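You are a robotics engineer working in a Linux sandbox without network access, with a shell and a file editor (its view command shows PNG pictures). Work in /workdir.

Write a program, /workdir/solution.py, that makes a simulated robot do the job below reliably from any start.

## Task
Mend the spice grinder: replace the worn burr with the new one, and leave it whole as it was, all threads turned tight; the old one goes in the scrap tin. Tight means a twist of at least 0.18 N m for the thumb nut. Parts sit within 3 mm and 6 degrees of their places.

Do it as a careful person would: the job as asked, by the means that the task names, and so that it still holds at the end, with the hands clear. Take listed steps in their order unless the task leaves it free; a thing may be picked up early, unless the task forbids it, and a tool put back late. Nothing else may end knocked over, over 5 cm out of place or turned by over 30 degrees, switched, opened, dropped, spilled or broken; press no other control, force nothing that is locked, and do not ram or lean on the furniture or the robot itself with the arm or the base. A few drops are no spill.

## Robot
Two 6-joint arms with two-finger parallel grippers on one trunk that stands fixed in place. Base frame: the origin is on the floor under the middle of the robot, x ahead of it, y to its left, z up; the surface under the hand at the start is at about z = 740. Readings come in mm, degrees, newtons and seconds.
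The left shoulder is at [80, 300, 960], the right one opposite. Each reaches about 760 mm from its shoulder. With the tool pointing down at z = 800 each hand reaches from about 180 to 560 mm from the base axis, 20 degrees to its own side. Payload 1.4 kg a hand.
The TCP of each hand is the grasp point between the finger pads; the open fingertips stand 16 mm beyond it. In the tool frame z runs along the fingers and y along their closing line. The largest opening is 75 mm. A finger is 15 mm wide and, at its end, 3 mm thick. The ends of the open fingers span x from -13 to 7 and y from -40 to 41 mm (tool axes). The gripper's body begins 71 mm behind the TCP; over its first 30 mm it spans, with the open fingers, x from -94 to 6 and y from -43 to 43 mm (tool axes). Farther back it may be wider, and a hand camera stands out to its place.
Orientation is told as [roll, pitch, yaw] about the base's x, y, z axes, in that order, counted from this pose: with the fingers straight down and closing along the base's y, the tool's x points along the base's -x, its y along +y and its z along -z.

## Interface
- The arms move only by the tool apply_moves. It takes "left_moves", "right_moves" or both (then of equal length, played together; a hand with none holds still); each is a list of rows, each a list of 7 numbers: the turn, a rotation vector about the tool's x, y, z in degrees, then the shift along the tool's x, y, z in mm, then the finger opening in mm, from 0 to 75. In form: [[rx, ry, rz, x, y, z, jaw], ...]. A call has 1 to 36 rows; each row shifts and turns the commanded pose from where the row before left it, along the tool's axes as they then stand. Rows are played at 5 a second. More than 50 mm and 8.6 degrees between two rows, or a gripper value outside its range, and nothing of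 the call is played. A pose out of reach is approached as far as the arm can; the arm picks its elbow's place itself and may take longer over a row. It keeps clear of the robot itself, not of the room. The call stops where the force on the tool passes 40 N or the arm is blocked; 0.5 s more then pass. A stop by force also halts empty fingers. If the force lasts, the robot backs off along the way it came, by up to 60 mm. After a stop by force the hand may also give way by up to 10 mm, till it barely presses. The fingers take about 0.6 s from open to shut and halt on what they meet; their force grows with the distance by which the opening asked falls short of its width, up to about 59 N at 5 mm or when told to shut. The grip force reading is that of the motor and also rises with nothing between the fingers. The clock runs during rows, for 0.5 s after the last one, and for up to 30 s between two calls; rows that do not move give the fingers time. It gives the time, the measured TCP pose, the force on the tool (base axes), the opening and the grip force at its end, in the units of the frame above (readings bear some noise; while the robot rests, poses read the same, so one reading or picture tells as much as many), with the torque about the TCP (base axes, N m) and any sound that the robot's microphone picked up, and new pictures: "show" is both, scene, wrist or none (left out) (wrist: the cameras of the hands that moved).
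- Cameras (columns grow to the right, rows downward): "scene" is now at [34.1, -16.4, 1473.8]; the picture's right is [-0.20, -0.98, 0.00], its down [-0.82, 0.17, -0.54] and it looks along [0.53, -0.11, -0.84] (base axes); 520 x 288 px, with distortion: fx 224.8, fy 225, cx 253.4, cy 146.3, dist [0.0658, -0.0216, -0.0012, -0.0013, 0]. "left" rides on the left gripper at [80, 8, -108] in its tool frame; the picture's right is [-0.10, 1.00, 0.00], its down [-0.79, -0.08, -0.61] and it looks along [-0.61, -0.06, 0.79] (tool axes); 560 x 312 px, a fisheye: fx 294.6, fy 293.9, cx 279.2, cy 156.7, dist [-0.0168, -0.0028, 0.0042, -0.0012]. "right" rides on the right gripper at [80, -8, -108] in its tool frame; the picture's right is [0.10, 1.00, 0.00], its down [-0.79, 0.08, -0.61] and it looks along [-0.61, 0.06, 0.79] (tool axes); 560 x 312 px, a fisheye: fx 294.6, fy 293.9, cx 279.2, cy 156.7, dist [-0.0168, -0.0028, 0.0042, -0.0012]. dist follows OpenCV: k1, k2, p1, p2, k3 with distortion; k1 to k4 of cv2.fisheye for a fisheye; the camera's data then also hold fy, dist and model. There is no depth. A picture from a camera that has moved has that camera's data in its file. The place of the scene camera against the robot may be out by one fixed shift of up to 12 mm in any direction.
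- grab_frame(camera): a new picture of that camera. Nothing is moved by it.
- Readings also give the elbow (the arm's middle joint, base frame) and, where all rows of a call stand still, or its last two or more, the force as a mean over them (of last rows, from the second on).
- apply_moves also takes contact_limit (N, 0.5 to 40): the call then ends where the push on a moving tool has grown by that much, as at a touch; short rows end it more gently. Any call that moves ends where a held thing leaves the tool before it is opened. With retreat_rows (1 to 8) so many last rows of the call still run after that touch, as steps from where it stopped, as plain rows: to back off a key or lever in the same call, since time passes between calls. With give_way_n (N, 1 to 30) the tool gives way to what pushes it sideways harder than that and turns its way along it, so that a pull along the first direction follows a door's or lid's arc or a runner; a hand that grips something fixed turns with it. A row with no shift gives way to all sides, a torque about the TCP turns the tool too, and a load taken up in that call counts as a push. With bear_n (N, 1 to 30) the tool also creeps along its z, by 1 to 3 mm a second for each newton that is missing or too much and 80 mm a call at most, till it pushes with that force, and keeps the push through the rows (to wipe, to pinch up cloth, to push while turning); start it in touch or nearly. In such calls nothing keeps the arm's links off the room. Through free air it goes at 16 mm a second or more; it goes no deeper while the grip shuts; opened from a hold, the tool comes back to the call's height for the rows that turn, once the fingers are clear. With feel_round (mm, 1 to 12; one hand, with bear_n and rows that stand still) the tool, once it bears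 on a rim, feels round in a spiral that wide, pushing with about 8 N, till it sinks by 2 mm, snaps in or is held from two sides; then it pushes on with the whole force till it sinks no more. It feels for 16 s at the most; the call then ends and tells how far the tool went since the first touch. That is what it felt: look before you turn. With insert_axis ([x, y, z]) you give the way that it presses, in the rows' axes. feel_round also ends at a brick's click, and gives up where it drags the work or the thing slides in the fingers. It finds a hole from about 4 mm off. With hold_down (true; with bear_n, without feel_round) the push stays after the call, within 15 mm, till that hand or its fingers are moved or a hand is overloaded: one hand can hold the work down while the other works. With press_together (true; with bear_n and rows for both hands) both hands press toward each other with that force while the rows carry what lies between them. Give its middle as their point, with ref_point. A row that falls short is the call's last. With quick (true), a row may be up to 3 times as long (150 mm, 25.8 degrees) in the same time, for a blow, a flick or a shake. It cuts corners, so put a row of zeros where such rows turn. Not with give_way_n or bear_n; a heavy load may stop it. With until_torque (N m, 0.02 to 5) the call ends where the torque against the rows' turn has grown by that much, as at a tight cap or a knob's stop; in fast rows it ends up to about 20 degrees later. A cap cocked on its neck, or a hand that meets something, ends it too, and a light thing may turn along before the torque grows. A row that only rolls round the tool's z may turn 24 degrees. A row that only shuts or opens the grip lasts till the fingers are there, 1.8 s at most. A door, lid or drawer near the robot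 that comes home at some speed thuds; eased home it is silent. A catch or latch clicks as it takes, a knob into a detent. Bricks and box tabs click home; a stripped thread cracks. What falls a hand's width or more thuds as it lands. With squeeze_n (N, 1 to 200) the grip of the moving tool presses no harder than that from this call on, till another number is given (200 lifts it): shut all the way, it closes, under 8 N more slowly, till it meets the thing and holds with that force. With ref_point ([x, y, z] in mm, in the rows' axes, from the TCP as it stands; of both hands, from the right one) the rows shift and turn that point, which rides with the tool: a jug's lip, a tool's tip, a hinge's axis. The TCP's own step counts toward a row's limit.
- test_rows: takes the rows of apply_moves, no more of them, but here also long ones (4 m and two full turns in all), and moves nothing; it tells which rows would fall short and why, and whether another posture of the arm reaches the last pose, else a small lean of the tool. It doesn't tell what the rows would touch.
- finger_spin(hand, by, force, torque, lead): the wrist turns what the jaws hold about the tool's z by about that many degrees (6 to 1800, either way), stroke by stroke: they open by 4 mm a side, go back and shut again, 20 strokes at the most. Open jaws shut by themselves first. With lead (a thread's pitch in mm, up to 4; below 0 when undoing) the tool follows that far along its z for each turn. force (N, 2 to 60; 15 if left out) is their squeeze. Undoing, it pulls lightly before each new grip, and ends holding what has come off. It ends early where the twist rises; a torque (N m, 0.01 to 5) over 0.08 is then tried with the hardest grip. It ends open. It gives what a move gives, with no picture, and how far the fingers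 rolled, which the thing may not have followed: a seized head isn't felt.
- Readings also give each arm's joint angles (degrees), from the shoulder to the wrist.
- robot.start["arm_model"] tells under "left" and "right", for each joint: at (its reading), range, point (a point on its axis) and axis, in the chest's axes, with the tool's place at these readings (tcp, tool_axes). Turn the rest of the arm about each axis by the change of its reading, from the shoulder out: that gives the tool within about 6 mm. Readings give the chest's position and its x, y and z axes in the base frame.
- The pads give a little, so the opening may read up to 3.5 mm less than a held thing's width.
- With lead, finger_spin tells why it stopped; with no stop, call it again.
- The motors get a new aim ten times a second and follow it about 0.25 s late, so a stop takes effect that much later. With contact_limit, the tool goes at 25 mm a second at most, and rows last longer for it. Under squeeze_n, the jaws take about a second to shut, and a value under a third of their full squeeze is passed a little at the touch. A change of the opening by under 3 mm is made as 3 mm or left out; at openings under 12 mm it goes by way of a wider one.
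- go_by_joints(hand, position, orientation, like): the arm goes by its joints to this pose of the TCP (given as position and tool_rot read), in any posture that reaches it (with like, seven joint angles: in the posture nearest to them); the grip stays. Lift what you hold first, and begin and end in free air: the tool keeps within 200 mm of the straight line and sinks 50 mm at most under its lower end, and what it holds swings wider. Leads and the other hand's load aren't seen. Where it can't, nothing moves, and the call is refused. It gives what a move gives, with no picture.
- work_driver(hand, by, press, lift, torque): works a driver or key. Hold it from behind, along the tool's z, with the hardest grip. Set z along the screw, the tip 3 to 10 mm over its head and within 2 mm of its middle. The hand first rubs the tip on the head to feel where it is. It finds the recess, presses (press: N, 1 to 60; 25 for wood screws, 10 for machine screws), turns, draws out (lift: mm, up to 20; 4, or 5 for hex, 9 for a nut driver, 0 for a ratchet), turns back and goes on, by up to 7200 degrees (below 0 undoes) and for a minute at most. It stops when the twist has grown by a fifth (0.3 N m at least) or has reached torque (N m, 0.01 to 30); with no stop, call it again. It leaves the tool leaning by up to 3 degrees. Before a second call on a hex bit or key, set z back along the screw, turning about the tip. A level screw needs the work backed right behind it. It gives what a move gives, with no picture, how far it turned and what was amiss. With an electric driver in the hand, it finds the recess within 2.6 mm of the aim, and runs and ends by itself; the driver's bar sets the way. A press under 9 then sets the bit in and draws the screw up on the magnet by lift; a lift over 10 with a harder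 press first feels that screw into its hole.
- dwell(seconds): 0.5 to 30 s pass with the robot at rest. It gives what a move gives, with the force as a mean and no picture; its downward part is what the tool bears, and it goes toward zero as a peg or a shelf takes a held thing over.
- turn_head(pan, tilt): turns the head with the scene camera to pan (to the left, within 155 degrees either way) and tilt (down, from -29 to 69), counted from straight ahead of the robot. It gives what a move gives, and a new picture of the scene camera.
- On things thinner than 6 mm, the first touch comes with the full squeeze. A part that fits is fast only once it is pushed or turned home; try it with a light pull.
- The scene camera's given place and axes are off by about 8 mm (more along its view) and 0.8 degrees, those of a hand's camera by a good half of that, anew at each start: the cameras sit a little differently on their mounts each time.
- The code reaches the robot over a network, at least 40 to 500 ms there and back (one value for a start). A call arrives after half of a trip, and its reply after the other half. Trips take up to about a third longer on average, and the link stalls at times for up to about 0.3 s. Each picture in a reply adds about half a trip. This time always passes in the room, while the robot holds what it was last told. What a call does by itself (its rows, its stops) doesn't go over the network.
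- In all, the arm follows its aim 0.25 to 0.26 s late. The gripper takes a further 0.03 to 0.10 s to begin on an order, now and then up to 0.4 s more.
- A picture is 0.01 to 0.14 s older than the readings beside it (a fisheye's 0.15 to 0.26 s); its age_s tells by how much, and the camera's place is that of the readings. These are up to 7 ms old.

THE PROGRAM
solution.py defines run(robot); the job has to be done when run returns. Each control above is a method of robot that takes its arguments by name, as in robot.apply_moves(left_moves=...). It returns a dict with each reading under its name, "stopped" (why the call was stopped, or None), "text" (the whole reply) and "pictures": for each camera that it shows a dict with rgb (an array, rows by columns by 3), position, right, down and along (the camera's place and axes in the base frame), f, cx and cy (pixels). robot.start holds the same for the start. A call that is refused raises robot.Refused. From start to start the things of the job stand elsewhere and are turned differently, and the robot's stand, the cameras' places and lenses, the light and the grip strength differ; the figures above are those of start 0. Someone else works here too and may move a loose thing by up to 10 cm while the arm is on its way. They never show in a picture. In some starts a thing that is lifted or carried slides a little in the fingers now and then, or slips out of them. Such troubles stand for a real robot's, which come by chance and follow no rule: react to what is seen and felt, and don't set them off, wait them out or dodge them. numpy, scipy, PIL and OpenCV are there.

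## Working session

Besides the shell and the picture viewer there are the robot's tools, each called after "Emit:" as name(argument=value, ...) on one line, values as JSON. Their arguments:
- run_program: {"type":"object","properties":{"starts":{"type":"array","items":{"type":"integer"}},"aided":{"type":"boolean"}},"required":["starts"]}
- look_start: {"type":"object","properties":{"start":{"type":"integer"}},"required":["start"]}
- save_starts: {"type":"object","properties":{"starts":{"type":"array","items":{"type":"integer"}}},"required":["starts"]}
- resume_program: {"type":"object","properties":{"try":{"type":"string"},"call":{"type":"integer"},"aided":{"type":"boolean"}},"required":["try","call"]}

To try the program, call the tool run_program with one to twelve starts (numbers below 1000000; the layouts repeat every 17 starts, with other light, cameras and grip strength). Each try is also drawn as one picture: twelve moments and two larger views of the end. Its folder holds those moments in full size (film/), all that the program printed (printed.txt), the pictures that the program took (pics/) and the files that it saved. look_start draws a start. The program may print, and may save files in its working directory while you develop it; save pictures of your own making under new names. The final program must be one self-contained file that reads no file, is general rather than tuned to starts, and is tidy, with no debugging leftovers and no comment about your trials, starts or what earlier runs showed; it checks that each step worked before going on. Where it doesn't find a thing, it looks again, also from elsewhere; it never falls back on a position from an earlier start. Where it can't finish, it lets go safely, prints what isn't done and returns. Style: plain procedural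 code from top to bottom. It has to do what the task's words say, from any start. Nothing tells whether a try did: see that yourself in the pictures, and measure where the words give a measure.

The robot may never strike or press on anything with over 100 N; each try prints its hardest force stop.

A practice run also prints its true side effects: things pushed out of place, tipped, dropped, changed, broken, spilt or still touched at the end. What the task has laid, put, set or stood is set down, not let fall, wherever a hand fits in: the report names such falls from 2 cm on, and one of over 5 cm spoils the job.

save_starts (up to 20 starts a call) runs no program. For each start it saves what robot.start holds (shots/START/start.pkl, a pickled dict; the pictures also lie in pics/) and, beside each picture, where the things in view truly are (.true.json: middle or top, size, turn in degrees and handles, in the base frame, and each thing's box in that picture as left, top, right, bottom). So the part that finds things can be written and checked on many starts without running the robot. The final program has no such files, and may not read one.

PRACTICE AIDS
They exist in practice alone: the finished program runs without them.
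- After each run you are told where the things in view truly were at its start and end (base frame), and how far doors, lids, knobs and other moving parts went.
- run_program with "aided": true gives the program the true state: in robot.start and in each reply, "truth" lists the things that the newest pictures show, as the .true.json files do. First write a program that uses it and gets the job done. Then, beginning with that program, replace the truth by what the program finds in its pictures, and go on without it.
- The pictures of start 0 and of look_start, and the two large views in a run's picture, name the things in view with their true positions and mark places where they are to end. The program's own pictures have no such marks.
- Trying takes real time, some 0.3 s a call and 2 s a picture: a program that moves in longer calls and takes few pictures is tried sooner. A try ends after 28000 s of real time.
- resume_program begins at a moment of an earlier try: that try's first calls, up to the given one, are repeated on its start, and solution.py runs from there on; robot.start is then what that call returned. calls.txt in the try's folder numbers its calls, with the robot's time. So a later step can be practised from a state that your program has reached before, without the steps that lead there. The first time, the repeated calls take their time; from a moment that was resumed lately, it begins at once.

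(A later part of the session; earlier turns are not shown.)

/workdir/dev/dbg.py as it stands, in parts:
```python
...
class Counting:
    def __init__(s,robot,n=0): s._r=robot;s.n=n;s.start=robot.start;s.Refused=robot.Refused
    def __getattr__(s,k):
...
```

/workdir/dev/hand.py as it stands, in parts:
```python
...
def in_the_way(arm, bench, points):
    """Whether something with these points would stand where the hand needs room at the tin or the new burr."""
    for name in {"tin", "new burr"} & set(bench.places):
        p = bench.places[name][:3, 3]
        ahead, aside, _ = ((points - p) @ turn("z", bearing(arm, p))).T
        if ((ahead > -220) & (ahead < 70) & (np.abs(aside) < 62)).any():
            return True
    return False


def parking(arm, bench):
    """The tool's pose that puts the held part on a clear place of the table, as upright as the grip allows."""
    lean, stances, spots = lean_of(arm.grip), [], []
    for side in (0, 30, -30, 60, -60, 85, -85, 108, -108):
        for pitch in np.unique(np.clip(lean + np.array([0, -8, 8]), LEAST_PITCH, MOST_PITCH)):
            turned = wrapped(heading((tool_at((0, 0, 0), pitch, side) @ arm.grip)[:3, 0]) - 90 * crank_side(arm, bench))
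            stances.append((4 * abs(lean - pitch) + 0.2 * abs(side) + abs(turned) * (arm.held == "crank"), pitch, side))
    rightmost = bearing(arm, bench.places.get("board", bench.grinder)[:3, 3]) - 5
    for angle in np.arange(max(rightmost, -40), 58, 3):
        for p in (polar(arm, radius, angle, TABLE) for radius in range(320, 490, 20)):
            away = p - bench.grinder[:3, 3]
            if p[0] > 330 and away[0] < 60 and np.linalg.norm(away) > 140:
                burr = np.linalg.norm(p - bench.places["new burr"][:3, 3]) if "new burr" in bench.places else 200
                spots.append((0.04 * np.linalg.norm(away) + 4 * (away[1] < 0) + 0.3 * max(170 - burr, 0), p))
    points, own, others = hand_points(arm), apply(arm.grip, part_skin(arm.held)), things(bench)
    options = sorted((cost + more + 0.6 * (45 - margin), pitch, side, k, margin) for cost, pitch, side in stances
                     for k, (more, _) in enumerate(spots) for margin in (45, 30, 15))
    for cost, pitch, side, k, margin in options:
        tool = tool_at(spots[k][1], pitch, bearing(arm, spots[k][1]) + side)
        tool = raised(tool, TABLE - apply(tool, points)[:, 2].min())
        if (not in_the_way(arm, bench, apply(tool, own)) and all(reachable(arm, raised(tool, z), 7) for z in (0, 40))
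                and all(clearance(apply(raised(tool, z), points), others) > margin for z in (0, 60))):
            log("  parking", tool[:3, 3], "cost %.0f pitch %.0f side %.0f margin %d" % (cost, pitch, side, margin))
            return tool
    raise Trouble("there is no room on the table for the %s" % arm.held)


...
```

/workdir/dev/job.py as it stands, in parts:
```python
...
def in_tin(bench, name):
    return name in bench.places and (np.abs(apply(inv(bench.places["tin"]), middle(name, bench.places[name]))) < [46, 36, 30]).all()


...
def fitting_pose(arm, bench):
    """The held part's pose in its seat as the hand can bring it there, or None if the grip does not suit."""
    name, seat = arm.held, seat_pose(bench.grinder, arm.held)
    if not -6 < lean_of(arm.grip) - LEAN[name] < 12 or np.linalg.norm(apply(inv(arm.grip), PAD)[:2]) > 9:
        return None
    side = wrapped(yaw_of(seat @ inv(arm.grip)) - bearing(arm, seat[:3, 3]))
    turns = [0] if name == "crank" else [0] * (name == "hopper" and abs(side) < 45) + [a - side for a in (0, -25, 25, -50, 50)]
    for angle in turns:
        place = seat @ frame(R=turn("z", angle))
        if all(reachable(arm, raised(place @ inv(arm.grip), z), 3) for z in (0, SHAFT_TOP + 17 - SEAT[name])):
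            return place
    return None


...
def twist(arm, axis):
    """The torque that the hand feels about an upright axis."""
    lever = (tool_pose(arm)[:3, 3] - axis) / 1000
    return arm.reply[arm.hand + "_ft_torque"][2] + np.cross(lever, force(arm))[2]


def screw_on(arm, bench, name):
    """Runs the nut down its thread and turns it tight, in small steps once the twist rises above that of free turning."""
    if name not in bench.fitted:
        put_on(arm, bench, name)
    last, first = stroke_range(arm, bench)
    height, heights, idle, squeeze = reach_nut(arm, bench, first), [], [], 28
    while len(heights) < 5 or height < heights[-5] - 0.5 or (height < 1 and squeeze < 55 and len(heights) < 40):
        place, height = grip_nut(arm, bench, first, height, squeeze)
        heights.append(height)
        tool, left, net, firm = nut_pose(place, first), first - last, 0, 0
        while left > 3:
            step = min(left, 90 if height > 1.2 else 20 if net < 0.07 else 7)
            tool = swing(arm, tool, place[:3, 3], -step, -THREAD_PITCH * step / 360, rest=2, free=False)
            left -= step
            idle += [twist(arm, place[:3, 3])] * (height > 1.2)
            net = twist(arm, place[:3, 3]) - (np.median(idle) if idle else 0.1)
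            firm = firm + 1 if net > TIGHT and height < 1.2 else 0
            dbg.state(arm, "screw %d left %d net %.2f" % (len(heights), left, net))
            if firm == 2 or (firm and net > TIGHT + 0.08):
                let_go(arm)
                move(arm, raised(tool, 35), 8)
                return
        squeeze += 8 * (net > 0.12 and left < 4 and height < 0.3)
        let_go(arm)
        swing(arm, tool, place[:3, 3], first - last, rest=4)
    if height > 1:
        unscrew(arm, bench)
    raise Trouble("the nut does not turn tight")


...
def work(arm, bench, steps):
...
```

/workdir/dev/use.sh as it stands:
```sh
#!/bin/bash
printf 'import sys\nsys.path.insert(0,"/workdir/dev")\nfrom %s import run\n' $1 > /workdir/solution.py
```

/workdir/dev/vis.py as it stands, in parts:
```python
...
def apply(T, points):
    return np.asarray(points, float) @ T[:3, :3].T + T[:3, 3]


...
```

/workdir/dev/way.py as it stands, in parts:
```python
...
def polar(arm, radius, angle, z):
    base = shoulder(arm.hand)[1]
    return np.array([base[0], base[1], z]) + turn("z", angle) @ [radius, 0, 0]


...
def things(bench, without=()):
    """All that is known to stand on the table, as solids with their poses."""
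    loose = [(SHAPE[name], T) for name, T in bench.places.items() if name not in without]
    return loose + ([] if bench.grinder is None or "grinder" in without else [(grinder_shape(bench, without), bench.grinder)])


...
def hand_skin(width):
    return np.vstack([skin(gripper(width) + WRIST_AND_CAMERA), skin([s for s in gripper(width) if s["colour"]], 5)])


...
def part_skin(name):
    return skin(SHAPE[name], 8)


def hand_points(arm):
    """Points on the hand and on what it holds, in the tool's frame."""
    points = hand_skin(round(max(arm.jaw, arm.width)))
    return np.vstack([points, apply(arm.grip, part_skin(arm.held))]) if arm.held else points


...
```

```bash
cd /workdir/dev; python3 - <<'E'
s=open('job.py').read()
s=s.replace('''    turns = [0] if name == "crank" else [0] * (name == "hopper" and abs(side) < 45) + [a - side for a in (0, -25, 25, -50, 50)]
    for angle in turns:
''','''    as_it_was = [0] if name == "crank" or abs(side) < 45 else []
    for angle in as_it_was + [other - side for other in (0, -25, 25, -50, 50) if name != "crank"]:
''')
s=s.replace('''            idle += [twist(arm, place[:3, 3])] * (height > 1.2)
''','''            if height > 1.2:
                idle.append(twist(arm, place[:3, 3]))
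''')
open('job.py','w').write(s)
E
time python3 dry.py 0 0 12 14 2>&1 | tail -50
```

```text
== 0 True 455.6 [-85.  85.]
  parking [ 335.6  -100.88  760.63] cost 7 pitch 30 side 0 margin 45
  parking [ 452.57 -101.29  764.43] cost 15 pitch 30 side 0 margin 30
  parking [331.37  71.43 812.53] cost 14 pitch 30 side 0 margin 45
  parking [ 389.59 -110.87  764.49] cost 36 pitch 45 side -60 margin 15
  choose worn burr cost 4 pitch 45 side 0 1 22 lean 45
  tin 45 0 drop 0.5 [539.53  83.63 767.29]
  tin 45 0 drop 0.5 [539.53  83.63 767.29]
  choose new burr cost 0 pitch 45 side 0 0 22 lean 45
== 12 True 457.4 [-85.  85.]
  parking [342.5  -45.85 760.63] cost 8 pitch 30 side 0 margin 45
  parking [402.06 -23.24 764.43] cost 17 pitch 30 side 0 margin 30
  parking [342.3   88.21 812.53] cost 13 pitch 30 side 0 margin 45
  parking [ 392.54 -370.83  764.49] cost 28 pitch 45 side 0 margin 15
  choose worn burr cost 4 pitch 45 side 0 1 22 lean 45
  tin 48 0 drop 0.5 [568.71 140.42 767.75]
  tin 48 0 drop 0.5 [568.71 140.42 767.75]
  choose new burr cost 9 pitch 18 side -60 0 22 lean 45
== 14 True 456.6 [-70.  70.]
  parking [398.39 -18.76 760.63] cost 6 pitch 30 side 0 margin 45
  parking [ 363.05 -197.24  764.43] cost 10 pitch 30 side 0 margin 45
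  parking [332.52  45.45 812.53] cost 10 pitch 30 side 0 margin 45
  parking [348.52 -84.7  764.49] cost 12 pitch 45 side -30 margin 45
  choose worn burr cost 4 pitch 45 side 0 1 22 lean 45
  tin 57 14 drop 5.8 [612.57 139.92 774.08]
  tin 57 14 drop 5.8 [612.57 139.92 774.08]
  choose new burr cost 0 pitch 45 side 0 0 22 lean 45
real	0m13.085s
user	0m13.434s
sys	0m0.118s
```

```bash
cd /workdir/dev; python3 - <<'E'
s=open('hand.py').read()
s=s.replace('''    points, own, others = hand_points(arm), apply(arm.grip, part_skin(arm.held)), things(bench)
''','''    own, others = apply(arm.grip, part_skin(arm.held)), things(bench)
    points = np.vstack([own, hand_skin(min(75, round(arm.span + 22)))])
''')
s=s.replace("for margin in (45, 30, 15))","for margin in (45, 30, 20, 10))")
open('hand.py','w').write(s)
E
(python3 dry.py 1 > /tmp/d1.txt 2>&1 &) ; time python3 dry.py 2 > /tmp/d2.txt 2>&1; sleep 5; for f in /tmp/d1.txt /tmp/d2.txt; do grep -v "margin 45\|margin 30\|choose worn burr cost 4 \|choose new burr cost 0 " $f | uniq | cut -c1-100; done
```

```text
== 0 True 451.6 [-85.  80.]
  parking [340.37 -74.19 764.49] cost 35 pitch 45 side 30 margin 10
  tin 45 0 drop 0.5 [539.53  83.63 767.29]
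== 1 True 445.8 [-80.  80.]
  parking [334.2  -98.96 812.53] cost 21 pitch 30 side 0 margin 20
  tin 54 8 drop 0.5 [574.01 177.79 768.49]
  choose new burr cost 10 pitch 18 side -65 0 22 lean 45
== 2 True 475.0 [-55.  55.]
  tin 45 0 drop 0.5 [563.44  85.74 767.29]
== 3 True 462.2 [-55.  55.]
  tin 51 0 drop 0.5 [566.71 138.42 768.16]
  choose new burr cost 13 pitch 27 side 20 0 22 lean 55
== 4 True 446.0 [-75.  75.]
  tin 45 0 drop 0.5 [569.46  92.73 767.29]
== 5 True 441.4 [-75.  75.]
  parking [372.63 -50.48 764.49] cost 21 pitch 45 side 0 margin 20
  tin 54 0 drop 0.5 [559.96 182.14 768.5 ]
== 6 True 453.0 [-85.  85.]
  tin 45 0 drop 0.5 [559.81 152.3  767.29]
  choose new burr cost 31 pitch 10 side -110 0 22 lean 41
== 7 True 461.6 [-60.  60.]
  parking [ 376.32 -251.63  764.43] cost 25 pitch 30 side 0 margin 20
  tin 45 0 drop 0.5 [506.61  69.54 767.29]
  choose new burr cost 4 pitch 18 side 15 0 22 lean 45
== 8 True 454.0 [-85.  85.]
  parking [388.57  49.91 764.49] cost 26 pitch 45 side 0 margin 20
  tin 45 0 drop 0.5 [630.07  57.28 767.29]
== 9 True 450.4 [-85.  85.]
  parking [ 339.55 -144.28  764.43] cost 21 pitch 30 side 0 margin 20
  parking [331.2  -63.25 812.53] cost 22 pitch 30 side 0 margin 20
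  parking [ 378.72 -271.44  764.49] cost 28 pitch 45 side 0 margin 20
  tin 45 0 drop 0.5 [526.22 198.89 767.29]
== 10 True 461.0 [-85.  85.]
  parking [375.53 -54.15 764.43] cost 28 pitch 30 side 0 margin 10
  parking [ 338.77 -105.35  764.49] cost 44 pitch 45 side -85 margin 10
  tin 45 0 drop 0.5 [570.39  80.81 767.29]
== 11 True 442.4 [-80.  75.]
  parking [385.25 -34.27 764.43] cost 27 pitch 30 side 0 margin 10
  tin 45 0 drop 0.5 [526.95 149.15 767.29]
== 12 True 456.2 [-85.  85.]
  parking [395.56 -82.29 764.49] cost 27 pitch 45 side 0 margin 10
  tin 51 0 drop 0.5 [568.71 140.42 768.16]
  choose new burr cost 9 pitch 18 side -60 0 22 lean 45
== 13 True 451.4 [-65.  65.]
  parking [338.64  40.53 764.49] cost 30 pitch 45 side -30 margin 20
  tin 54 0 drop 0.5 [544.04 181.07 768.5 ]
== 14 True 442.0 [-75.  75.]
  tin 57 14 drop 5.8 [612.57 139.92 774.08]
== 15 True 460.8 [-70.  75.]
  tin 45 0 drop 0.5 [582.3   71.94 767.29]
== 16 True 453.0 [-80.  80.]
  tin 45 0 drop 0.5 [663.77   8.81 767.29]
== 0 True 456.4 [-75.  70.]
  parking [340.37 -74.19 764.49] cost 35 pitch 45 side 30 margin 10
  tin 45 0 drop 0.5 [539.53  83.63 767.29]
== 1 True 442.6 [-75.  75.]
  parking [334.2  -98.96 812.53] cost 21 pitch 30 side 0 margin 20
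  tin 57 14 drop 5.8 [569.62 173.7  774.08]
  choose new burr cost 10 pitch 18 side -65 0 22 lean 45
== 2 True 469.6 [-60.  65.]
  tin 45 0 drop 0.5 [563.44  85.74 767.29]
== 3 True 458.8 [-60.  60.]
  tin 51 0 drop 0.5 [566.71 138.42 768.16]
  choose new burr cost 8 pitch 22 side 20 0 22 lean 50
== 4 True 444.4 [-75.  80.]
  tin 45 0 drop 0.5 [569.46  92.73 767.29]
== 5 True 449.6 [-70.  70.]
  parking [372.63 -50.48 764.49] cost 21 pitch 45 side 0 margin 20
  tin 54 8 drop 0.5 [554.2  176.59 768.5 ]
== 6 True 452.6 [-85.  85.]
  tin 45 0 drop 0.5 [559.81 152.3  767.29]
  choose new burr cost 27 pitch 14 side -110 0 22 lean 45
== 7 True 458.4 [-60.  55.]
  parking [ 376.32 -251.63  764.43] cost 25 pitch 30 side 0 margin 20
  tin 45 0 drop 0.5 [506.61  69.54 767.29]
  choose new burr cost 4 pitch 18 side 15 0 22 lean 45
== 8 True 448.0 [-80.  80.]
  parking [388.57  49.91 764.49] cost 26 pitch 45 side 0 margin 20
  tin 48 0 drop 0.5 [630.07  57.28 767.75]
== 9 True 449.0 [-80.  85.]
  parking [ 339.55 -144.28  764.43] cost 21 pitch 30 side 0 margin 20
  parking [331.2  -63.25 812.53] cost 22 pitch 30 side 0 margin 20
  parking [ 378.72 -271.44  764.49] cost 28 pitch 45 side 0 margin 20
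  tin 48 0 drop 0.5 [526.22 198.89 767.75]
== 10 True 460.2 [-85.  85.]
  parking [375.53 -54.15 764.43] cost 28 pitch 30 side 0 margin 10
  parking [ 338.77 -105.35  764.49] cost 44 pitch 45 side -85 margin 10
  tin 45 0 drop 0.5 [570.39  80.81 767.29]
== 11 True 440.8 [-75.  75.]
  parking [385.25 -34.27 764.43] cost 27 pitch 30 side 0 margin 10
  tin 45 0 drop 0.5 [526.95 149.15 767.29]
== 12 True 457.8 [-85.  85.]
  parking [395.56 -82.29 764.49] cost 27 pitch 45 side 0 margin 10
  tin 45 0 drop 0.5 [568.71 140.42 767.29]
  choose new burr cost 9 pitch 18 side -60 0 22 lean 45
== 13 True 449.2 [-80.  80.]
  parking [338.64  40.53 764.49] cost 30 pitch 45 side -30 margin 20
  tin 45 0 drop 0.5 [544.04 181.07 767.29]
== 14 False 264.6 [-65.  60.]
  tin 60 8 drop 13.6 [617.26 143.66 782.03]
  FAIL scrap worn burr ('the worn burr does not show in the tin', 'worn burr')
== 15 True 450.6 [-75.  80.]
  tin 45 0 drop 0.5 [582.3   71.94 767.29]
== 16 True 453.6 [-80.  80.]
  tin 48 0 drop 0.5 [663.77   8.81 767.75]
real	1m4.365s
user	1m3.942s
sys	0m0.102s
```

```bash
cd /workdir/dev; python3 - <<'E'
s=open('job.py').read()
s=s.replace("< [46, 36, 30]","< [46, 36, 45]")
open('job.py','w').write(s)
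s=open('hand.py').read()
s=s.replace('''        for p in (polar(arm, radius, angle, TABLE) for radius in range(320, 490, 20)):
            away = p - bench.grinder[:3, 3]
            if p[0] > 330 and away[0] < 60 and np.linalg.norm(away) > 140:
''','''        for radius in range(300, 510, 20):
            p = polar(arm, radius, angle, TABLE)
            away = p - bench.grinder[:3, 3]
            if p[0] > 330 and away[0] < 50 and np.linalg.norm(away) > 125:
''')
s=s.replace("spots.append((0.04 * np.linalg.norm(away) + 4 * (away[1] < 0) + 0.3 * max(170 - burr, 0), p))","spots.append((4 * (away[1] < 0) + 0.3 * max(170 - burr, 0) - 0.05 * radius, p))")
s=s.replace("np.abs(aside) < 62","np.abs(aside) < 55")
open('hand.py','w').write(s)
E
(python3 dry.py 3 > /tmp/d1.txt 2>&1 &) ; time python3 dry.py 2 > /tmp/d2.txt 2>&1; sleep 5; for f in /tmp/d1.txt /tmp/d2.txt; do grep "==\|FAIL\|parking" $f | awk '/==/{printf "\n%s %s: ",$2,$3} /parking/{printf "m%s/s%s ",$NF,$(NF-2)} /FAIL/{printf "%s",$0}'; done; grep -A4 "== 0\|== 10\|== 12" /tmp/d2.txt
```

```text
0 True: m45/s0 m45/s0 m45/s0 m20/s0 
1 True: m45/s0 m45/s0 m30/s0 m45/s0 
2 True: m45/s0 m45/s0 m45/s0 m45/s0 
3 True: m45/s0 m45/s0 m45/s0 m45/s0 
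4 True: m45/s0 m45/s0 m45/s0 m45/s0 
5 True: m45/s0 m45/s0 m45/s30 m45/s0 
6 True: m45/s0 m45/s0 m45/s0 m30/s0 
7 True: m45/s0 m45/s0 m45/s0 m20/s0 
8 True: m45/s0 m45/s0 m45/s0 m45/s0 
9 True: m45/s0 m45/s0 m30/s0 m45/s0 
10 True: m45/s0 m45/s0 m30/s0 m20/s0 
11 True: m45/s0 m45/s0 m20/s0 m10/s-30 
12 True: m45/s0 m45/s0 m30/s0 m10/s-30 
13 True: m45/s0 m30/s0 m45/s0 m20/s0 
14 True: m45/s0 m45/s0 m45/s0 m45/s0 
15 True: m45/s0 m45/s0 m45/s0 m45/s0 
16 True: m45/s0 m45/s0 m45/s0 m45/s0 
0 True: m45/s0 m45/s0 m45/s0 m20/s0 
1 True: m45/s0 m45/s0 m30/s0 m45/s0 
2 True: m45/s0 m45/s0 m45/s0 m45/s0 
3 True: m45/s0 m45/s0 m45/s0 m45/s0 
4 True: m45/s0 m45/s0 m45/s0 m45/s0 
5 True: m45/s0 m45/s0 m45/s30 m45/s0 
6 True: m45/s0 m45/s0 m45/s0 m30/s0 
7 True: m45/s0 m45/s0 m45/s0 m20/s0 
8 True: m45/s0 m45/s0 m45/s0 m45/s0 
9 True: m45/s0 m45/s0 m30/s0 m45/s0 
10 True: m45/s0 m45/s0 m30/s0 m20/s0 
11 True: m45/s0 m45/s0 m20/s0 m10/s-30 
12 True: m45/s0 m45/s0 m30/s0 m10/s-30 
13 True: m45/s0 m30/s0 m45/s0 m20/s0 
14 True: m45/s0 m45/s0 m45/s0 m45/s0 
15 True: m45/s0 m45/s0 m45/s0 m45/s0 
16 True: m45/s0 m45/s0 m45/s0 m45/s0 == 0 True 461.6 [-75.  70.]
  parking [395.55  70.68 760.63] cost -25 pitch 30 side 0 margin 45
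  parking [441.63 -81.01 764.43] cost -22 pitch 30 side 0 margin 45
  parking [ 335.6  -100.88  812.53] cost -17 pitch 30 side 0 margin 45
  parking [333.43 118.61 764.49] cost -10 pitch 45 side 0 margin 20
--
== 10 True 459.8 [-85.  85.]
  parking [401.48  65.22 760.63] cost -25 pitch 30 side 0 margin 45
  parking [348.1  -22.52 764.43] cost -20 pitch 30 side 0 margin 45
  parking [340.15 114.15 812.53] cost -16 pitch 30 side 0 margin 30
  parking [ 338.77 -105.35  764.49] cost -2 pitch 45 side 0 margin 20
--
== 12 True 462.4 [-85.  85.]
  parking [374.83  88.44 760.63] cost -25 pitch 30 side 0 margin 45
  parking [387.11  -5.72 764.43] cost -22 pitch 30 side 0 margin 45
  parking [351.34 -88.52 812.53] cost -9 pitch 30 side 0 margin 30
  parking [337.05  41.83 764.49] cost 5 pitch 45 side -30 margin 10
real	0m51.810s
user	0m51.553s
sys	0m0.060s
```

```bash
cd /workdir/dev; python3 - <<'E'
s=open('dbg.py').read()
s=s.replace("def __init__(s,robot,n=0): s._r=robot;","def __init__(s,robot,n=0): globals()['AIDED']=robot.start.get('truth') is not None;s._r=robot;")
open('dbg.py','w').write(s)
E
./use.sh job
```

```text
(no output)
```

Emit:
run_program(starts=[1,4,6,8,12,14], aided=true)

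```text
start 1: the program ran to its end; ended at 1287 s after 658 calls; force stops 0; side effects: none; picture: runs/015_start1/film.png
truly, at the start (base frame, mm): spice grinder base middle [470.0, -157.0, 828.0], turned -82.0 degrees; new burr middle [415.0, -471.0, 758.0], turned 100.0 degrees; grinding ring middle [476.0, -156.0, 827.0], turned -82.0 degrees; brass hopper middle [476.0, -156.0, 855.0], turned -82.0 degrees; grinder crank middle [481.0, -190.0, 910.0], turned -82.0 degrees; thumb nut middle [476.0, -156.0, 914.0], turned -82.0 degrees; scrap tin top [585.0, 188.0, 744.0], turned -88.0 degrees; spares board middle [450.0, -410.0, 745.0], turned -90.0 degrees; scrap tin middle [585.0, 188.0, 754.0], turned -88.0 degrees; spice grinder leaflet middle [670.0, -147.0, 873.0], turned -86.0 degrees
truly, at the end (base frame, mm): spice grinder base middle [467.0, -157.0, 828.0], turned -81.0 degrees; grinding ring middle [474.0, -157.0, 827.0], turned -80.0 degrees; brass hopper middle [474.0, -156.0, 855.0], turned -82.0 degrees; grinder crank middle [479.0, -191.0, 908.0], turned -81.0 degrees; thumb nut middle [494.0, -169.0, 869.0], turned -38.0 degrees; worn burr middle [587.0, 197.0, 756.0], turned -69.0 degrees; scrap tin top [585.0, 188.0, 744.0], turned -88.0 degrees; scrap tin middle [585.0, 188.0, 754.0], turned -88.0 degrees; spares board middle [450.0, -410.0, 745.0], turned -90.0 degrees
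worn burr: the fingers missed the worn burr
hopper: the hopper does not come up
nut: the nut is not on the shaft
nut: there is no clear way for the hand
nut: not to be found: nut
nut: the nut lies out of reach
nut: not to be found: nut
nut: not to be found: nut
nut: not to be found: nut
Not done: turn the nut tight; set the crank straight

start 4: the program ran to its end; ended at 1182 s after 668 calls; force stops 0; side effects: none; picture: runs/015_start4/film.png
truly, at the start (base frame, mm): spice grinder base middle [490.0, -269.0, 828.0], turned -91.0 degrees; new burr middle [438.0, -514.0, 762.0], turned -134.0 degrees; grinding ring middle [496.0, -269.0, 827.0], turned -91.0 degrees; brass hopper middle [496.0, -269.0, 855.0], turned -91.0 degrees; grinder crank middle [496.0, -303.0, 910.0], turned -91.0 degrees; thumb nut middle [496.0, -269.0, 914.0], turned -91.0 degrees; scrap tin top [575.0, 97.0, 744.0], turned -120.0 degrees; scrap tin middle [575.0, 97.0, 754.0], turned -120.0 degrees; spares board middle [478.0, -481.0, 745.0], turned -85.0 degrees
truly, at the end (base frame, mm): spice grinder base middle [490.0, -269.0, 828.0], turned -91.0 degrees; new burr middle [497.0, -269.0, 824.0], turned -104.0 degrees; grinding ring middle [497.0, -269.0, 827.0], turned -92.0 degrees; brass hopper middle [497.0, -270.0, 855.0], turned -92.0 degrees; grinder crank middle [495.0, -303.0, 910.0], turned -92.0 degrees; thumb nut middle [496.0, -269.0, 914.0], turned -116.0 degrees; worn burr middle [581.0, 101.0, 756.0], turned -59.0 degrees; scrap tin top [575.0, 97.0, 744.0], turned -120.0 degrees; scrap tin middle [575.0, 97.0, 754.0], turned -120.0 degrees; spares board middle [478.0, -481.0, 745.0], turned -84.0 degrees; spice grinder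 leaflet middle [746.0, -204.0, 873.0], turned -91.0 degrees
The grinder is mended.

start 6: the program ran to its end; ended at 1227 s after 684 calls; force stops 1, the hardest at 40 N; side effects: none; picture: runs/015_start6/film.png
truly, at the start (base frame, mm): spice grinder base middle [453.0, -232.0, 828.0], turned -95.0 degrees; new burr middle [491.0, -510.0, 759.0], turned -104.0 degrees; grinding ring middle [460.0, -233.0, 827.0], turned -95.0 degrees; brass hopper middle [460.0, -233.0, 855.0], turned -95.0 degrees; grinder crank middle [457.0, -267.0, 910.0], turned -95.0 degrees; thumb nut middle [460.0, -233.0, 914.0], turned -95.0 degrees; scrap tin top [565.0, 157.0, 744.0], turned -97.0 degrees; scrap tin middle [565.0, 157.0, 754.0], turned -97.0 degrees; spares board middle [526.0, -445.0, 745.0], turned -57.0 degrees
truly, at the end (base frame, mm): spice grinder base middle [453.0, -232.0, 828.0], turned -95.0 degrees; new burr middle [460.0, -233.0, 824.0], turned -124.0 degrees; grinding ring middle [460.0, -233.0, 827.0], turned -94.0 degrees; brass hopper middle [460.0, -232.0, 855.0], turned -102.0 degrees; grinder crank middle [456.0, -266.0, 910.0], turned -96.0 degrees; thumb nut middle [460.0, -233.0, 914.0], turned 177.0 degrees; worn burr middle [576.0, 166.0, 756.0], turned -63.0 degrees; scrap tin top [565.0, 157.0, 744.0], turned -97.0 degrees; scrap tin middle [565.0, 157.0, 754.0], turned -97.0 degrees; spares board middle [526.0, -445.0, 745.0], turned -57.0 degrees
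worn burr: the fingers missed the worn burr
worn burr: the arm was stopped (stopped in row 7 (right hand): the force on the tool passed its limit at 40 N (the readings are from after the stop); the commanded pose is now the measured one)
new burr: the new burr is not where it was
The grinder is mended.

start 8: the program ran to its end; ended at 1195 s after 641 calls; force stops 0; side effects: none; picture: runs/015_start8/film.png
truly, at the start (base frame, mm): spice grinder base middle [477.0, -206.0, 828.0], turned -125.0 degrees; new burr middle [600.0, -541.0, 762.0], turned 40.0 degrees; grinding ring middle [483.0, -210.0, 827.0], turned -125.0 degrees; brass hopper middle [483.0, -210.0, 855.0], turned -125.0 degrees; grinder crank middle [463.0, -238.0, 910.0], turned -125.0 degrees; thumb nut middle [483.0, -210.0, 914.0], turned -125.0 degrees; scrap tin top [636.0, 61.0, 744.0], turned -97.0 degrees; spares board middle [550.0, -510.0, 745.0], turned -90.0 degrees; scrap tin middle [636.0, 61.0, 754.0], turned -97.0 degrees
truly, at the end (base frame, mm): spice grinder base middle [477.0, -206.0, 828.0], turned -125.0 degrees; new burr middle [483.0, -210.0, 824.0], turned 78.0 degrees; grinding ring middle [483.0, -210.0, 827.0], turned -126.0 degrees; brass hopper middle [483.0, -209.0, 855.0], turned -127.0 degrees; grinder crank middle [462.0, -237.0, 910.0], turned -127.0 degrees; thumb nut middle [483.0, -210.0, 914.0], turned 117.0 degrees; worn burr middle [650.0, 67.0, 756.0], turned -101.0 degrees; scrap tin top [636.0, 61.0, 744.0], turned -97.0 degrees; scrap tin middle [636.0, 61.0, 754.0], turned -97.0 degrees; spares board middle [550.0, -510.0, 745.0], turned -90.0 degrees
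hopper: the hopper does not come up
The grinder is mended.

start 12: the program ran to its end; ended at 1263 s after 662 calls; force stops 0; side effects: none; picture: runs/015_start12/film.png
truly, at the start (base frame, mm): spice grinder base middle [381.0, -228.0, 828.0], turned -85.0 degrees; new burr middle [478.0, -521.0, 758.0], turned -25.0 degrees; grinding ring middle [387.0, -228.0, 827.0], turned -85.0 degrees; brass hopper middle [387.0, -228.0, 855.0], turned -85.0 degrees; grinder crank middle [390.0, -262.0, 910.0], turned -85.0 degrees; thumb nut middle [387.0, -228.0, 914.0], turned -85.0 degrees; worn burr middle [387.0, -228.0, 824.0], turned -85.0 degrees; scrap tin top [574.0, 145.0, 744.0], turned -79.0 degrees; scrap tin middle [574.0, 145.0, 754.0], turned -79.0 degrees; spares board middle [458.0, -461.0, 745.0], turned -87.0 degrees
truly, at the end (base frame, mm): spice grinder base middle [381.0, -228.0, 828.0], turned -86.0 degrees; new burr middle [387.0, -228.0, 824.0], turned 30.0 degrees; grinding ring middle [387.0, -228.0, 827.0], turned -93.0 degrees; brass hopper middle [387.0, -228.0, 855.0], turned -87.0 degrees; grinder crank middle [389.0, -262.0, 910.0], turned -86.0 degrees; thumb nut middle [387.0, -228.0, 914.0], turned -163.0 degrees; worn burr middle [583.0, 151.0, 756.0], turned -57.0 degrees; scrap tin top [574.0, 145.0, 744.0], turned -79.0 degrees; scrap tin middle [574.0, 145.0, 754.0], turned -79.0 degrees; spares board middle [458.0, -461.0, 745.0], turned -87.0 degrees; spice grinder leaflet middle [694.0, -185.0, 873.0], turned -100.0 degrees
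worn burr: the fingers missed the worn burr
The grinder is mended.

start 14: the program ran to its end; ended at 1334 s after 654 calls; force stops 0; side effects: none; picture: runs/015_start14/film.png
truly, at the start (base frame, mm): spice grinder base middle [494.0, -136.0, 828.0], turned -121.0 degrees; new burr middle [559.0, -442.0, 762.0], turned 9.0 degrees; grinding ring middle [499.0, -139.0, 827.0], turned -121.0 degrees; brass hopper middle [499.0, -139.0, 855.0], turned -121.0 degrees; grinder crank middle [482.0, -168.0, 910.0], turned -121.0 degrees; thumb nut middle [499.0, -139.0, 914.0], turned -121.0 degrees; scrap tin top [629.0, 153.0, 744.0], turned -106.0 degrees; spares board middle [575.0, -412.0, 745.0], turned -97.0 degrees; scrap tin middle [629.0, 153.0, 754.0], turned -106.0 degrees
truly, at the end (base frame, mm): spice grinder base middle [494.0, -136.0, 828.0], turned -121.0 degrees; new burr middle [500.0, -139.0, 824.0], turned 46.0 degrees; grinding ring middle [500.0, -139.0, 827.0], turned -140.0 degrees; brass hopper middle [499.0, -139.0, 855.0], turned -120.0 degrees; grinder crank middle [482.0, -170.0, 908.0], turned -121.0 degrees; thumb nut middle [519.0, -129.0, 867.0], turned -147.0 degrees; worn burr middle [630.0, 157.0, 756.0], turned -99.0 degrees; scrap tin top [629.0, 153.0, 744.0], turned -106.0 degrees; scrap tin middle [629.0, 153.0, 754.0], turned -106.0 degrees; spares board middle [575.0, -412.0, 745.0], turned -97.0 degrees
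ring: the ring is not where it was
hopper: the hopper does not come up
nut: the fingers missed the nut
nut: not to be found: nut
nut: not to be found: nut
nut: not to be found: nut
nut: not to be found: nut
nut: not to be found: nut
nut: not to be found: nut
Not done: turn the nut tight; set the crank straight
```

```bash
cd /workdir/runs; for s in 1 14; do echo "######## $s"; sed -n '/===== 10 nut/,$p' 015_start$s/log.txt | grep -v "    try\|travel" | sed 's/base \[[^|]*| //' | cut -c1-170 | head -56; done
```

```text
######## 1
===== 10 nut t 798.5 view 108 bias [ 0.37  0.31 -0.86  0.01  0.09  0.13]
CHECKPOINT 10_nut call 436
  choose nut cost 0 pitch 30 side 0 0 22 lean 30
  part nut 109 0.67 [ 0.91 -1.88 -1.54  0.27  0.08  0.01]
  part nut 110 0.67 [ 0.53 -0.31  0.2   0.12 -0.06 -0.06]
  settle 0 [ 0.09 -0.59  0.31]
  part nut 111 0.71 [-1.07  0.5   0.07  0.02 -0.03  0.03]
810.1 gripped w 25.2 31.1 F [-0.59, 0.43, 2.55] T [-0.07, 0.02, -0.1]  nut [439, 37, 749] y14 t1
  lift [-1.24 -1.11 -5.64 -0.43  0.46 -0.12]
  grip 112 0.63 [-0.3   0.3  -0.23 -0.29 -0.16  0.17] w 25.2
  grip 113 0.78 [-0.13 -0.    0.1  -0.22 -0.08  0.12] w 25.2
  grinder 113 0.82 [-1.34 -1.21  0.1  -0.06 -0.05  0.12]
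  hover [ 6.04 -2.94 14.46  0.01  0.18 -0.67]
  settle 5 [ 0.6   0.54 -0.18]
  grip 114 0.75 [-0.1   0.12  0.19 -0.18 -0.07  0.09] w 25.2
  grinder 114 0.81 [-1.34 -0.31  1.03  0.14 -0.04  0.22]
  hover [ 0.7   0.43 -1.22  0.2  -0.56 -0.21]
  sink 0 5.5 [-0.02  1.05  1.61  0.38 -0.52  0.49] [0.61 0.41 1.81]
828.9 down w 25.2 30.9 F [0.61, 0.41, 1.81] T [-0.08, 0.09, -0.06]  nut [474, -156, 923] y-8 t1
  grinder 115 0.86 [-2.54 -0.8   0.96 -0.03  0.2  -0.01]
  on shaft nut 0.26 [-0.01 -0.04 -1.74  0.96  0.68 -0.21]
TROUBLE 835.6 ('the nut is not on the shaft', 'nut')
  recognise nut 0.34 [ 671.37 -170.5   752.33] [-0.22  0.97  0.02] -257
  recognise nut 0.32 [ 655.95 -167.61  749.51] [-0.21 -0.98  0.  ] -102
  recognise nut 0.5 [701.95 -49.53 751.99] [-0.91  0.42  0.  ] -205
TROUBLE 896.6 ('there is no clear way for the hand',)
  recognise nut 0.37 [ 679.41 -306.59  752.52] [ 0.87  0.49 -0.01] 29
  recognise nut 0.17 [ 675.02 -293.48  755.52] [-0.19  0.98 -0.02] -259
  recognise nut 0.59 [698.08 -48.84 752.66] [-0.68  0.73 -0.01] -227
  recognise nut 0.04 [678.3  -32.18 754.31] [0.11 0.99 0.  ] 84
  recognise nut 0.31 [ 707.25 -275.15  752.57] [0.96 0.26 0.01] 15
  recognise nut 0.18 [ 716.38 -275.82  757.39] [-0.03 -0.02 -1.  ] -1
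TROUBLE 989.2 ('not to be found: nut',)
  recognise nut 0.46 [ 772.86 -255.53  753.33] [ 0.21 -0.98 -0.  ] -78
  recognise nut 0.4 [ 764.17 -199.92  753.6 ] [ 0.22 -0.98 -0.01] -77
TROUBLE 1020.6 ('the nut lies out of reach', 'nut')
  recognise nut 0.43 [ 788.57 -253.92  752.1 ] [-0.21 -0.98 -0.  ] -102
  recognise nut 0.27 [ 733.03 -245.41  753.15] [ 0.46 -0.89  0.01] -62
  recognise nut 0.41 [753.76 -45.51 752.66] [-0.01  1.   -0.01] -269
  recognise nut 0.0 [0. 0. 0.] [0. 0. 1.] 0
  recognise nut 0.35 [ 754.47 -272.04  752.59] [0.32 0.95 0.01] 72
  recognise nut 0.14 [ 778.54 -258.09  754.69] [-0.7   0.71  0.01] -226
TROUBLE 1097.8 ('not to be found: nut',)
  recognise nut 0.3 [735.47 -23.58 751.55] [ 0.72 -0.7  -0.01] -44
  recognise nut 0.02 [733.25  -5.62 750.83] [ 0.75 -0.67  0.02] -42
  recognise nut 0.39 [777.47 -24.37 752.8 ] [-0.97 -0.26  0.  ] -165
  recognise nut 0.0 [0. 0. 0.] [0. 0. 1.] 0
  recognise nut 0.34 [ 759.09 -269.77  753.72] [ 0.49  0.87 -0.01] 61
  recognise nut 0.23 [ 733.   -249.95  751.53] [ 0.62 -0.79 -0.01] -52
TROUBLE 1189.2 ('not to be found: nut',)
  recognise nut 0.3 [ 777.24 -268.38  751.56] [-0.48  0.88 -0.01] -241
  recognise nut 0.27 [ 770.05 -245.94  750.97] [-0.54  0.84  0.02] -237
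  recognise nut 0.42 [ 759.87 -264.96  752.28] [0.96 0.28 0.  ] 16
  recognise nut 0.26 [ 764.59 -243.99  759.15] [ 0.01  0.   -1.  ] 0
  recognise nut 0.35 [ 773.53 -264.2   758.65] [ 0.   -0.01 -1.  ] -1
  recognise nut 0.3 [ 769.07 -238.34  760.08] [-0.02  0.02 -1.  ] 1
######## 14
===== 10 nut t 848.9 view 104 bias [ 0.26  0.15  1.33 -0.72  0.33  0.24]
CHECKPOINT 10_nut call 424
  choose nut cost 0 pitch 30 side 0 0 22 lean 30
  part nut 105 0.67 [-0.38 -1.21 -1.66  0.09  0.08  0.07]
  part nut 106 0.67 [-0.26  0.27  0.39  0.12 -0.09 -0.02]
  settle 2 [-0.09 -0.08 -1.15]
  part nut 107 0.67 [ 0.5  -0.45  0.08 -0.03  0.07  0.05]
866.1 gripped w 24.6 33.8 F [-4.11, -3.94, 2.05] T [-0.02, 0.02, -0.01]  nut [429, 40, 749] y-93 t0
  lift [-0.13 -2.78 -5.85 -0.32  0.81 -0.67]
  grip 108 0.72 [ 1.06 -0.02  0.52  0.03 -0.18 -0.02] w 24.6
  grip 109 0.84 [-0.    0.08  0.1  -0.02  0.02  0.01] w 24.4
  grinder 109 0.81 [ 0.33  0.11  0.74  0.07 -0.17  0.06]
  hover [ 1.59 -3.23  6.78 -0.58  0.9   0.29]
  settle 3 [-0.04 -0.44 -0.24]
  grip 110 0.85 [-0.04  0.04  0.03 -0.03 -0.01  0.01] w 24.4
  grinder 110 0.84 [ 0.13  0.63  1.74  0.07 -0.07 -0.03]
  hover [-0.11 -0.92 -1.25 -0.45 -0.55 -0.81]
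  settle 1 [-0.23 -0.16 -0.85]
  grip 111 0.87 [-0.03  0.02  0.04 -0.02  0.01  0.01] w 24.4
  grinder 111 0.78 [-0.16  1.62  2.03  0.17 -0.04  0.  ]
  hover [-0.   -0.79 -1.16 -0.27 -0.48 -0.71]
  sink 0 5.5 [ 2.31 -0.34  2.53 -0.04 -0.82 -0.06] [0.   0.13 1.29]
  sink 1 5.5 [ 0.69  2.03  1.43  0.27 -0.72 -0.26] [-0.43 -1.58  2.7 ]
887.0 down w 24.4 33.2 F [-0.43, -1.58, 2.7] T [0.0, 0.02, 0.05]  nut [499, -138, 924] y-116 t1
  grinder 112 0.7 [-0.28  0.95  0.8   0.14  0.05  0.06]
  on shaft nut 0.44 [  0.13   0.42 -16.89  -0.67   0.59   0.43]
894.4 fitted w 38.4 0.0 F [-7.54, -5.09, -3.02] T [0.11, 0.01, 0.05]  new burr [500, -139, 824] y46 t0 | ring [500, -139, 827] y-140 t0 | hopper [499, -139, 855] y-120 t0
  grinder 113 0.8 [ 1.14 -1.19  1.22 -0.   -0.19  0.02]
  on shaft nut 0.42 [  0.38  -0.22 -17.54  -0.42   1.11  -0.15]
  grinder 114 0.68 [ 0.94 -0.83  1.37  0.05 -0.25  0.27]
  on shaft nut 0.47 [  0.07   0.08 -16.97   0.42  -0.49   0.01]
  settle 1 [-0.72 -0.47 -0.66]
TROUBLE 910.2 ('the fingers missed the nut', 'nut')
  recognise nut 0.18 [616.85 158.48 752.66] [ 0.97 -0.23 -0.01] -13
  recognise nut 0.0 [0. 0. 0.] [0. 0. 1.] 0
  recognise nut 0.08 [527.65  47.41 752.65] [ 0.87 -0.49 -0.01] -29
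TROUBLE 962.1 ('not to be found: nut',)
  recognise nut 0.2 [611.23 153.7  752.33] [ 1.    0.07 -0.  ] 4
  recognise nut 0.19 [652.25 163.11 753.28] [ 0.25  0.97 -0.  ] 75
  recognise nut 0.15 [657.71 -80.41 756.79] [ 0. -0. -1.] 0
  recognise nut 0.06 [519.13  33.47 751.86] [ 0.96 -0.27  0.01] -16
TROUBLE 1039.0 ('not to be found: nut',)
  recognise nut 0.21 [617.96 166.68 751.57] [ 0.25 -0.97 -0.  ] -75
  recognise nut 0.15 [664.57 192.48 752.36] [1.   0.01 0.01] 1
  recognise nut 0.16 [660.06 -93.34 753.11] [-0.71  0.71 -0.  ] -225
  recognise nut 0.08 [494.76 -69.98 825.5 ] [-0.86  0.51 -0.  ] -211
TROUBLE 1116.3 ('not to be found: nut',)
  recognise nut 0.2 [611.33 155.54 752.52] [ 1.    0.03 -0.  ] 2
  recognise nut 0.15 [665.93 193.13 753.47] [ 0.96  0.26 -0.  ] 15
  recognise nut 0.09 [ 651.37 -103.25  752.7 ] [-0.28  0.96 -0.  ] -254
  recognise nut 0.08 [490.55 -75.22 825.19] [-0.87  0.5  -0.  ] -210
TROUBLE 1193.5 ('not to be found: nut',)
  recognise nut 0.17 [ 418.18 -113.16  752.89] [ 0.87 -0.49  0.01] -30
  recognise nut 0.13 [659.36 -99.32 752.74] [-0.28  0.96  0.  ] -254
  recognise nut 0.11 [ 419.75 -112.81  752.7 ] [ 0.89 -0.46 -0.05] -27
TROUBLE 1249.7 ('not to be found: nut',)
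```

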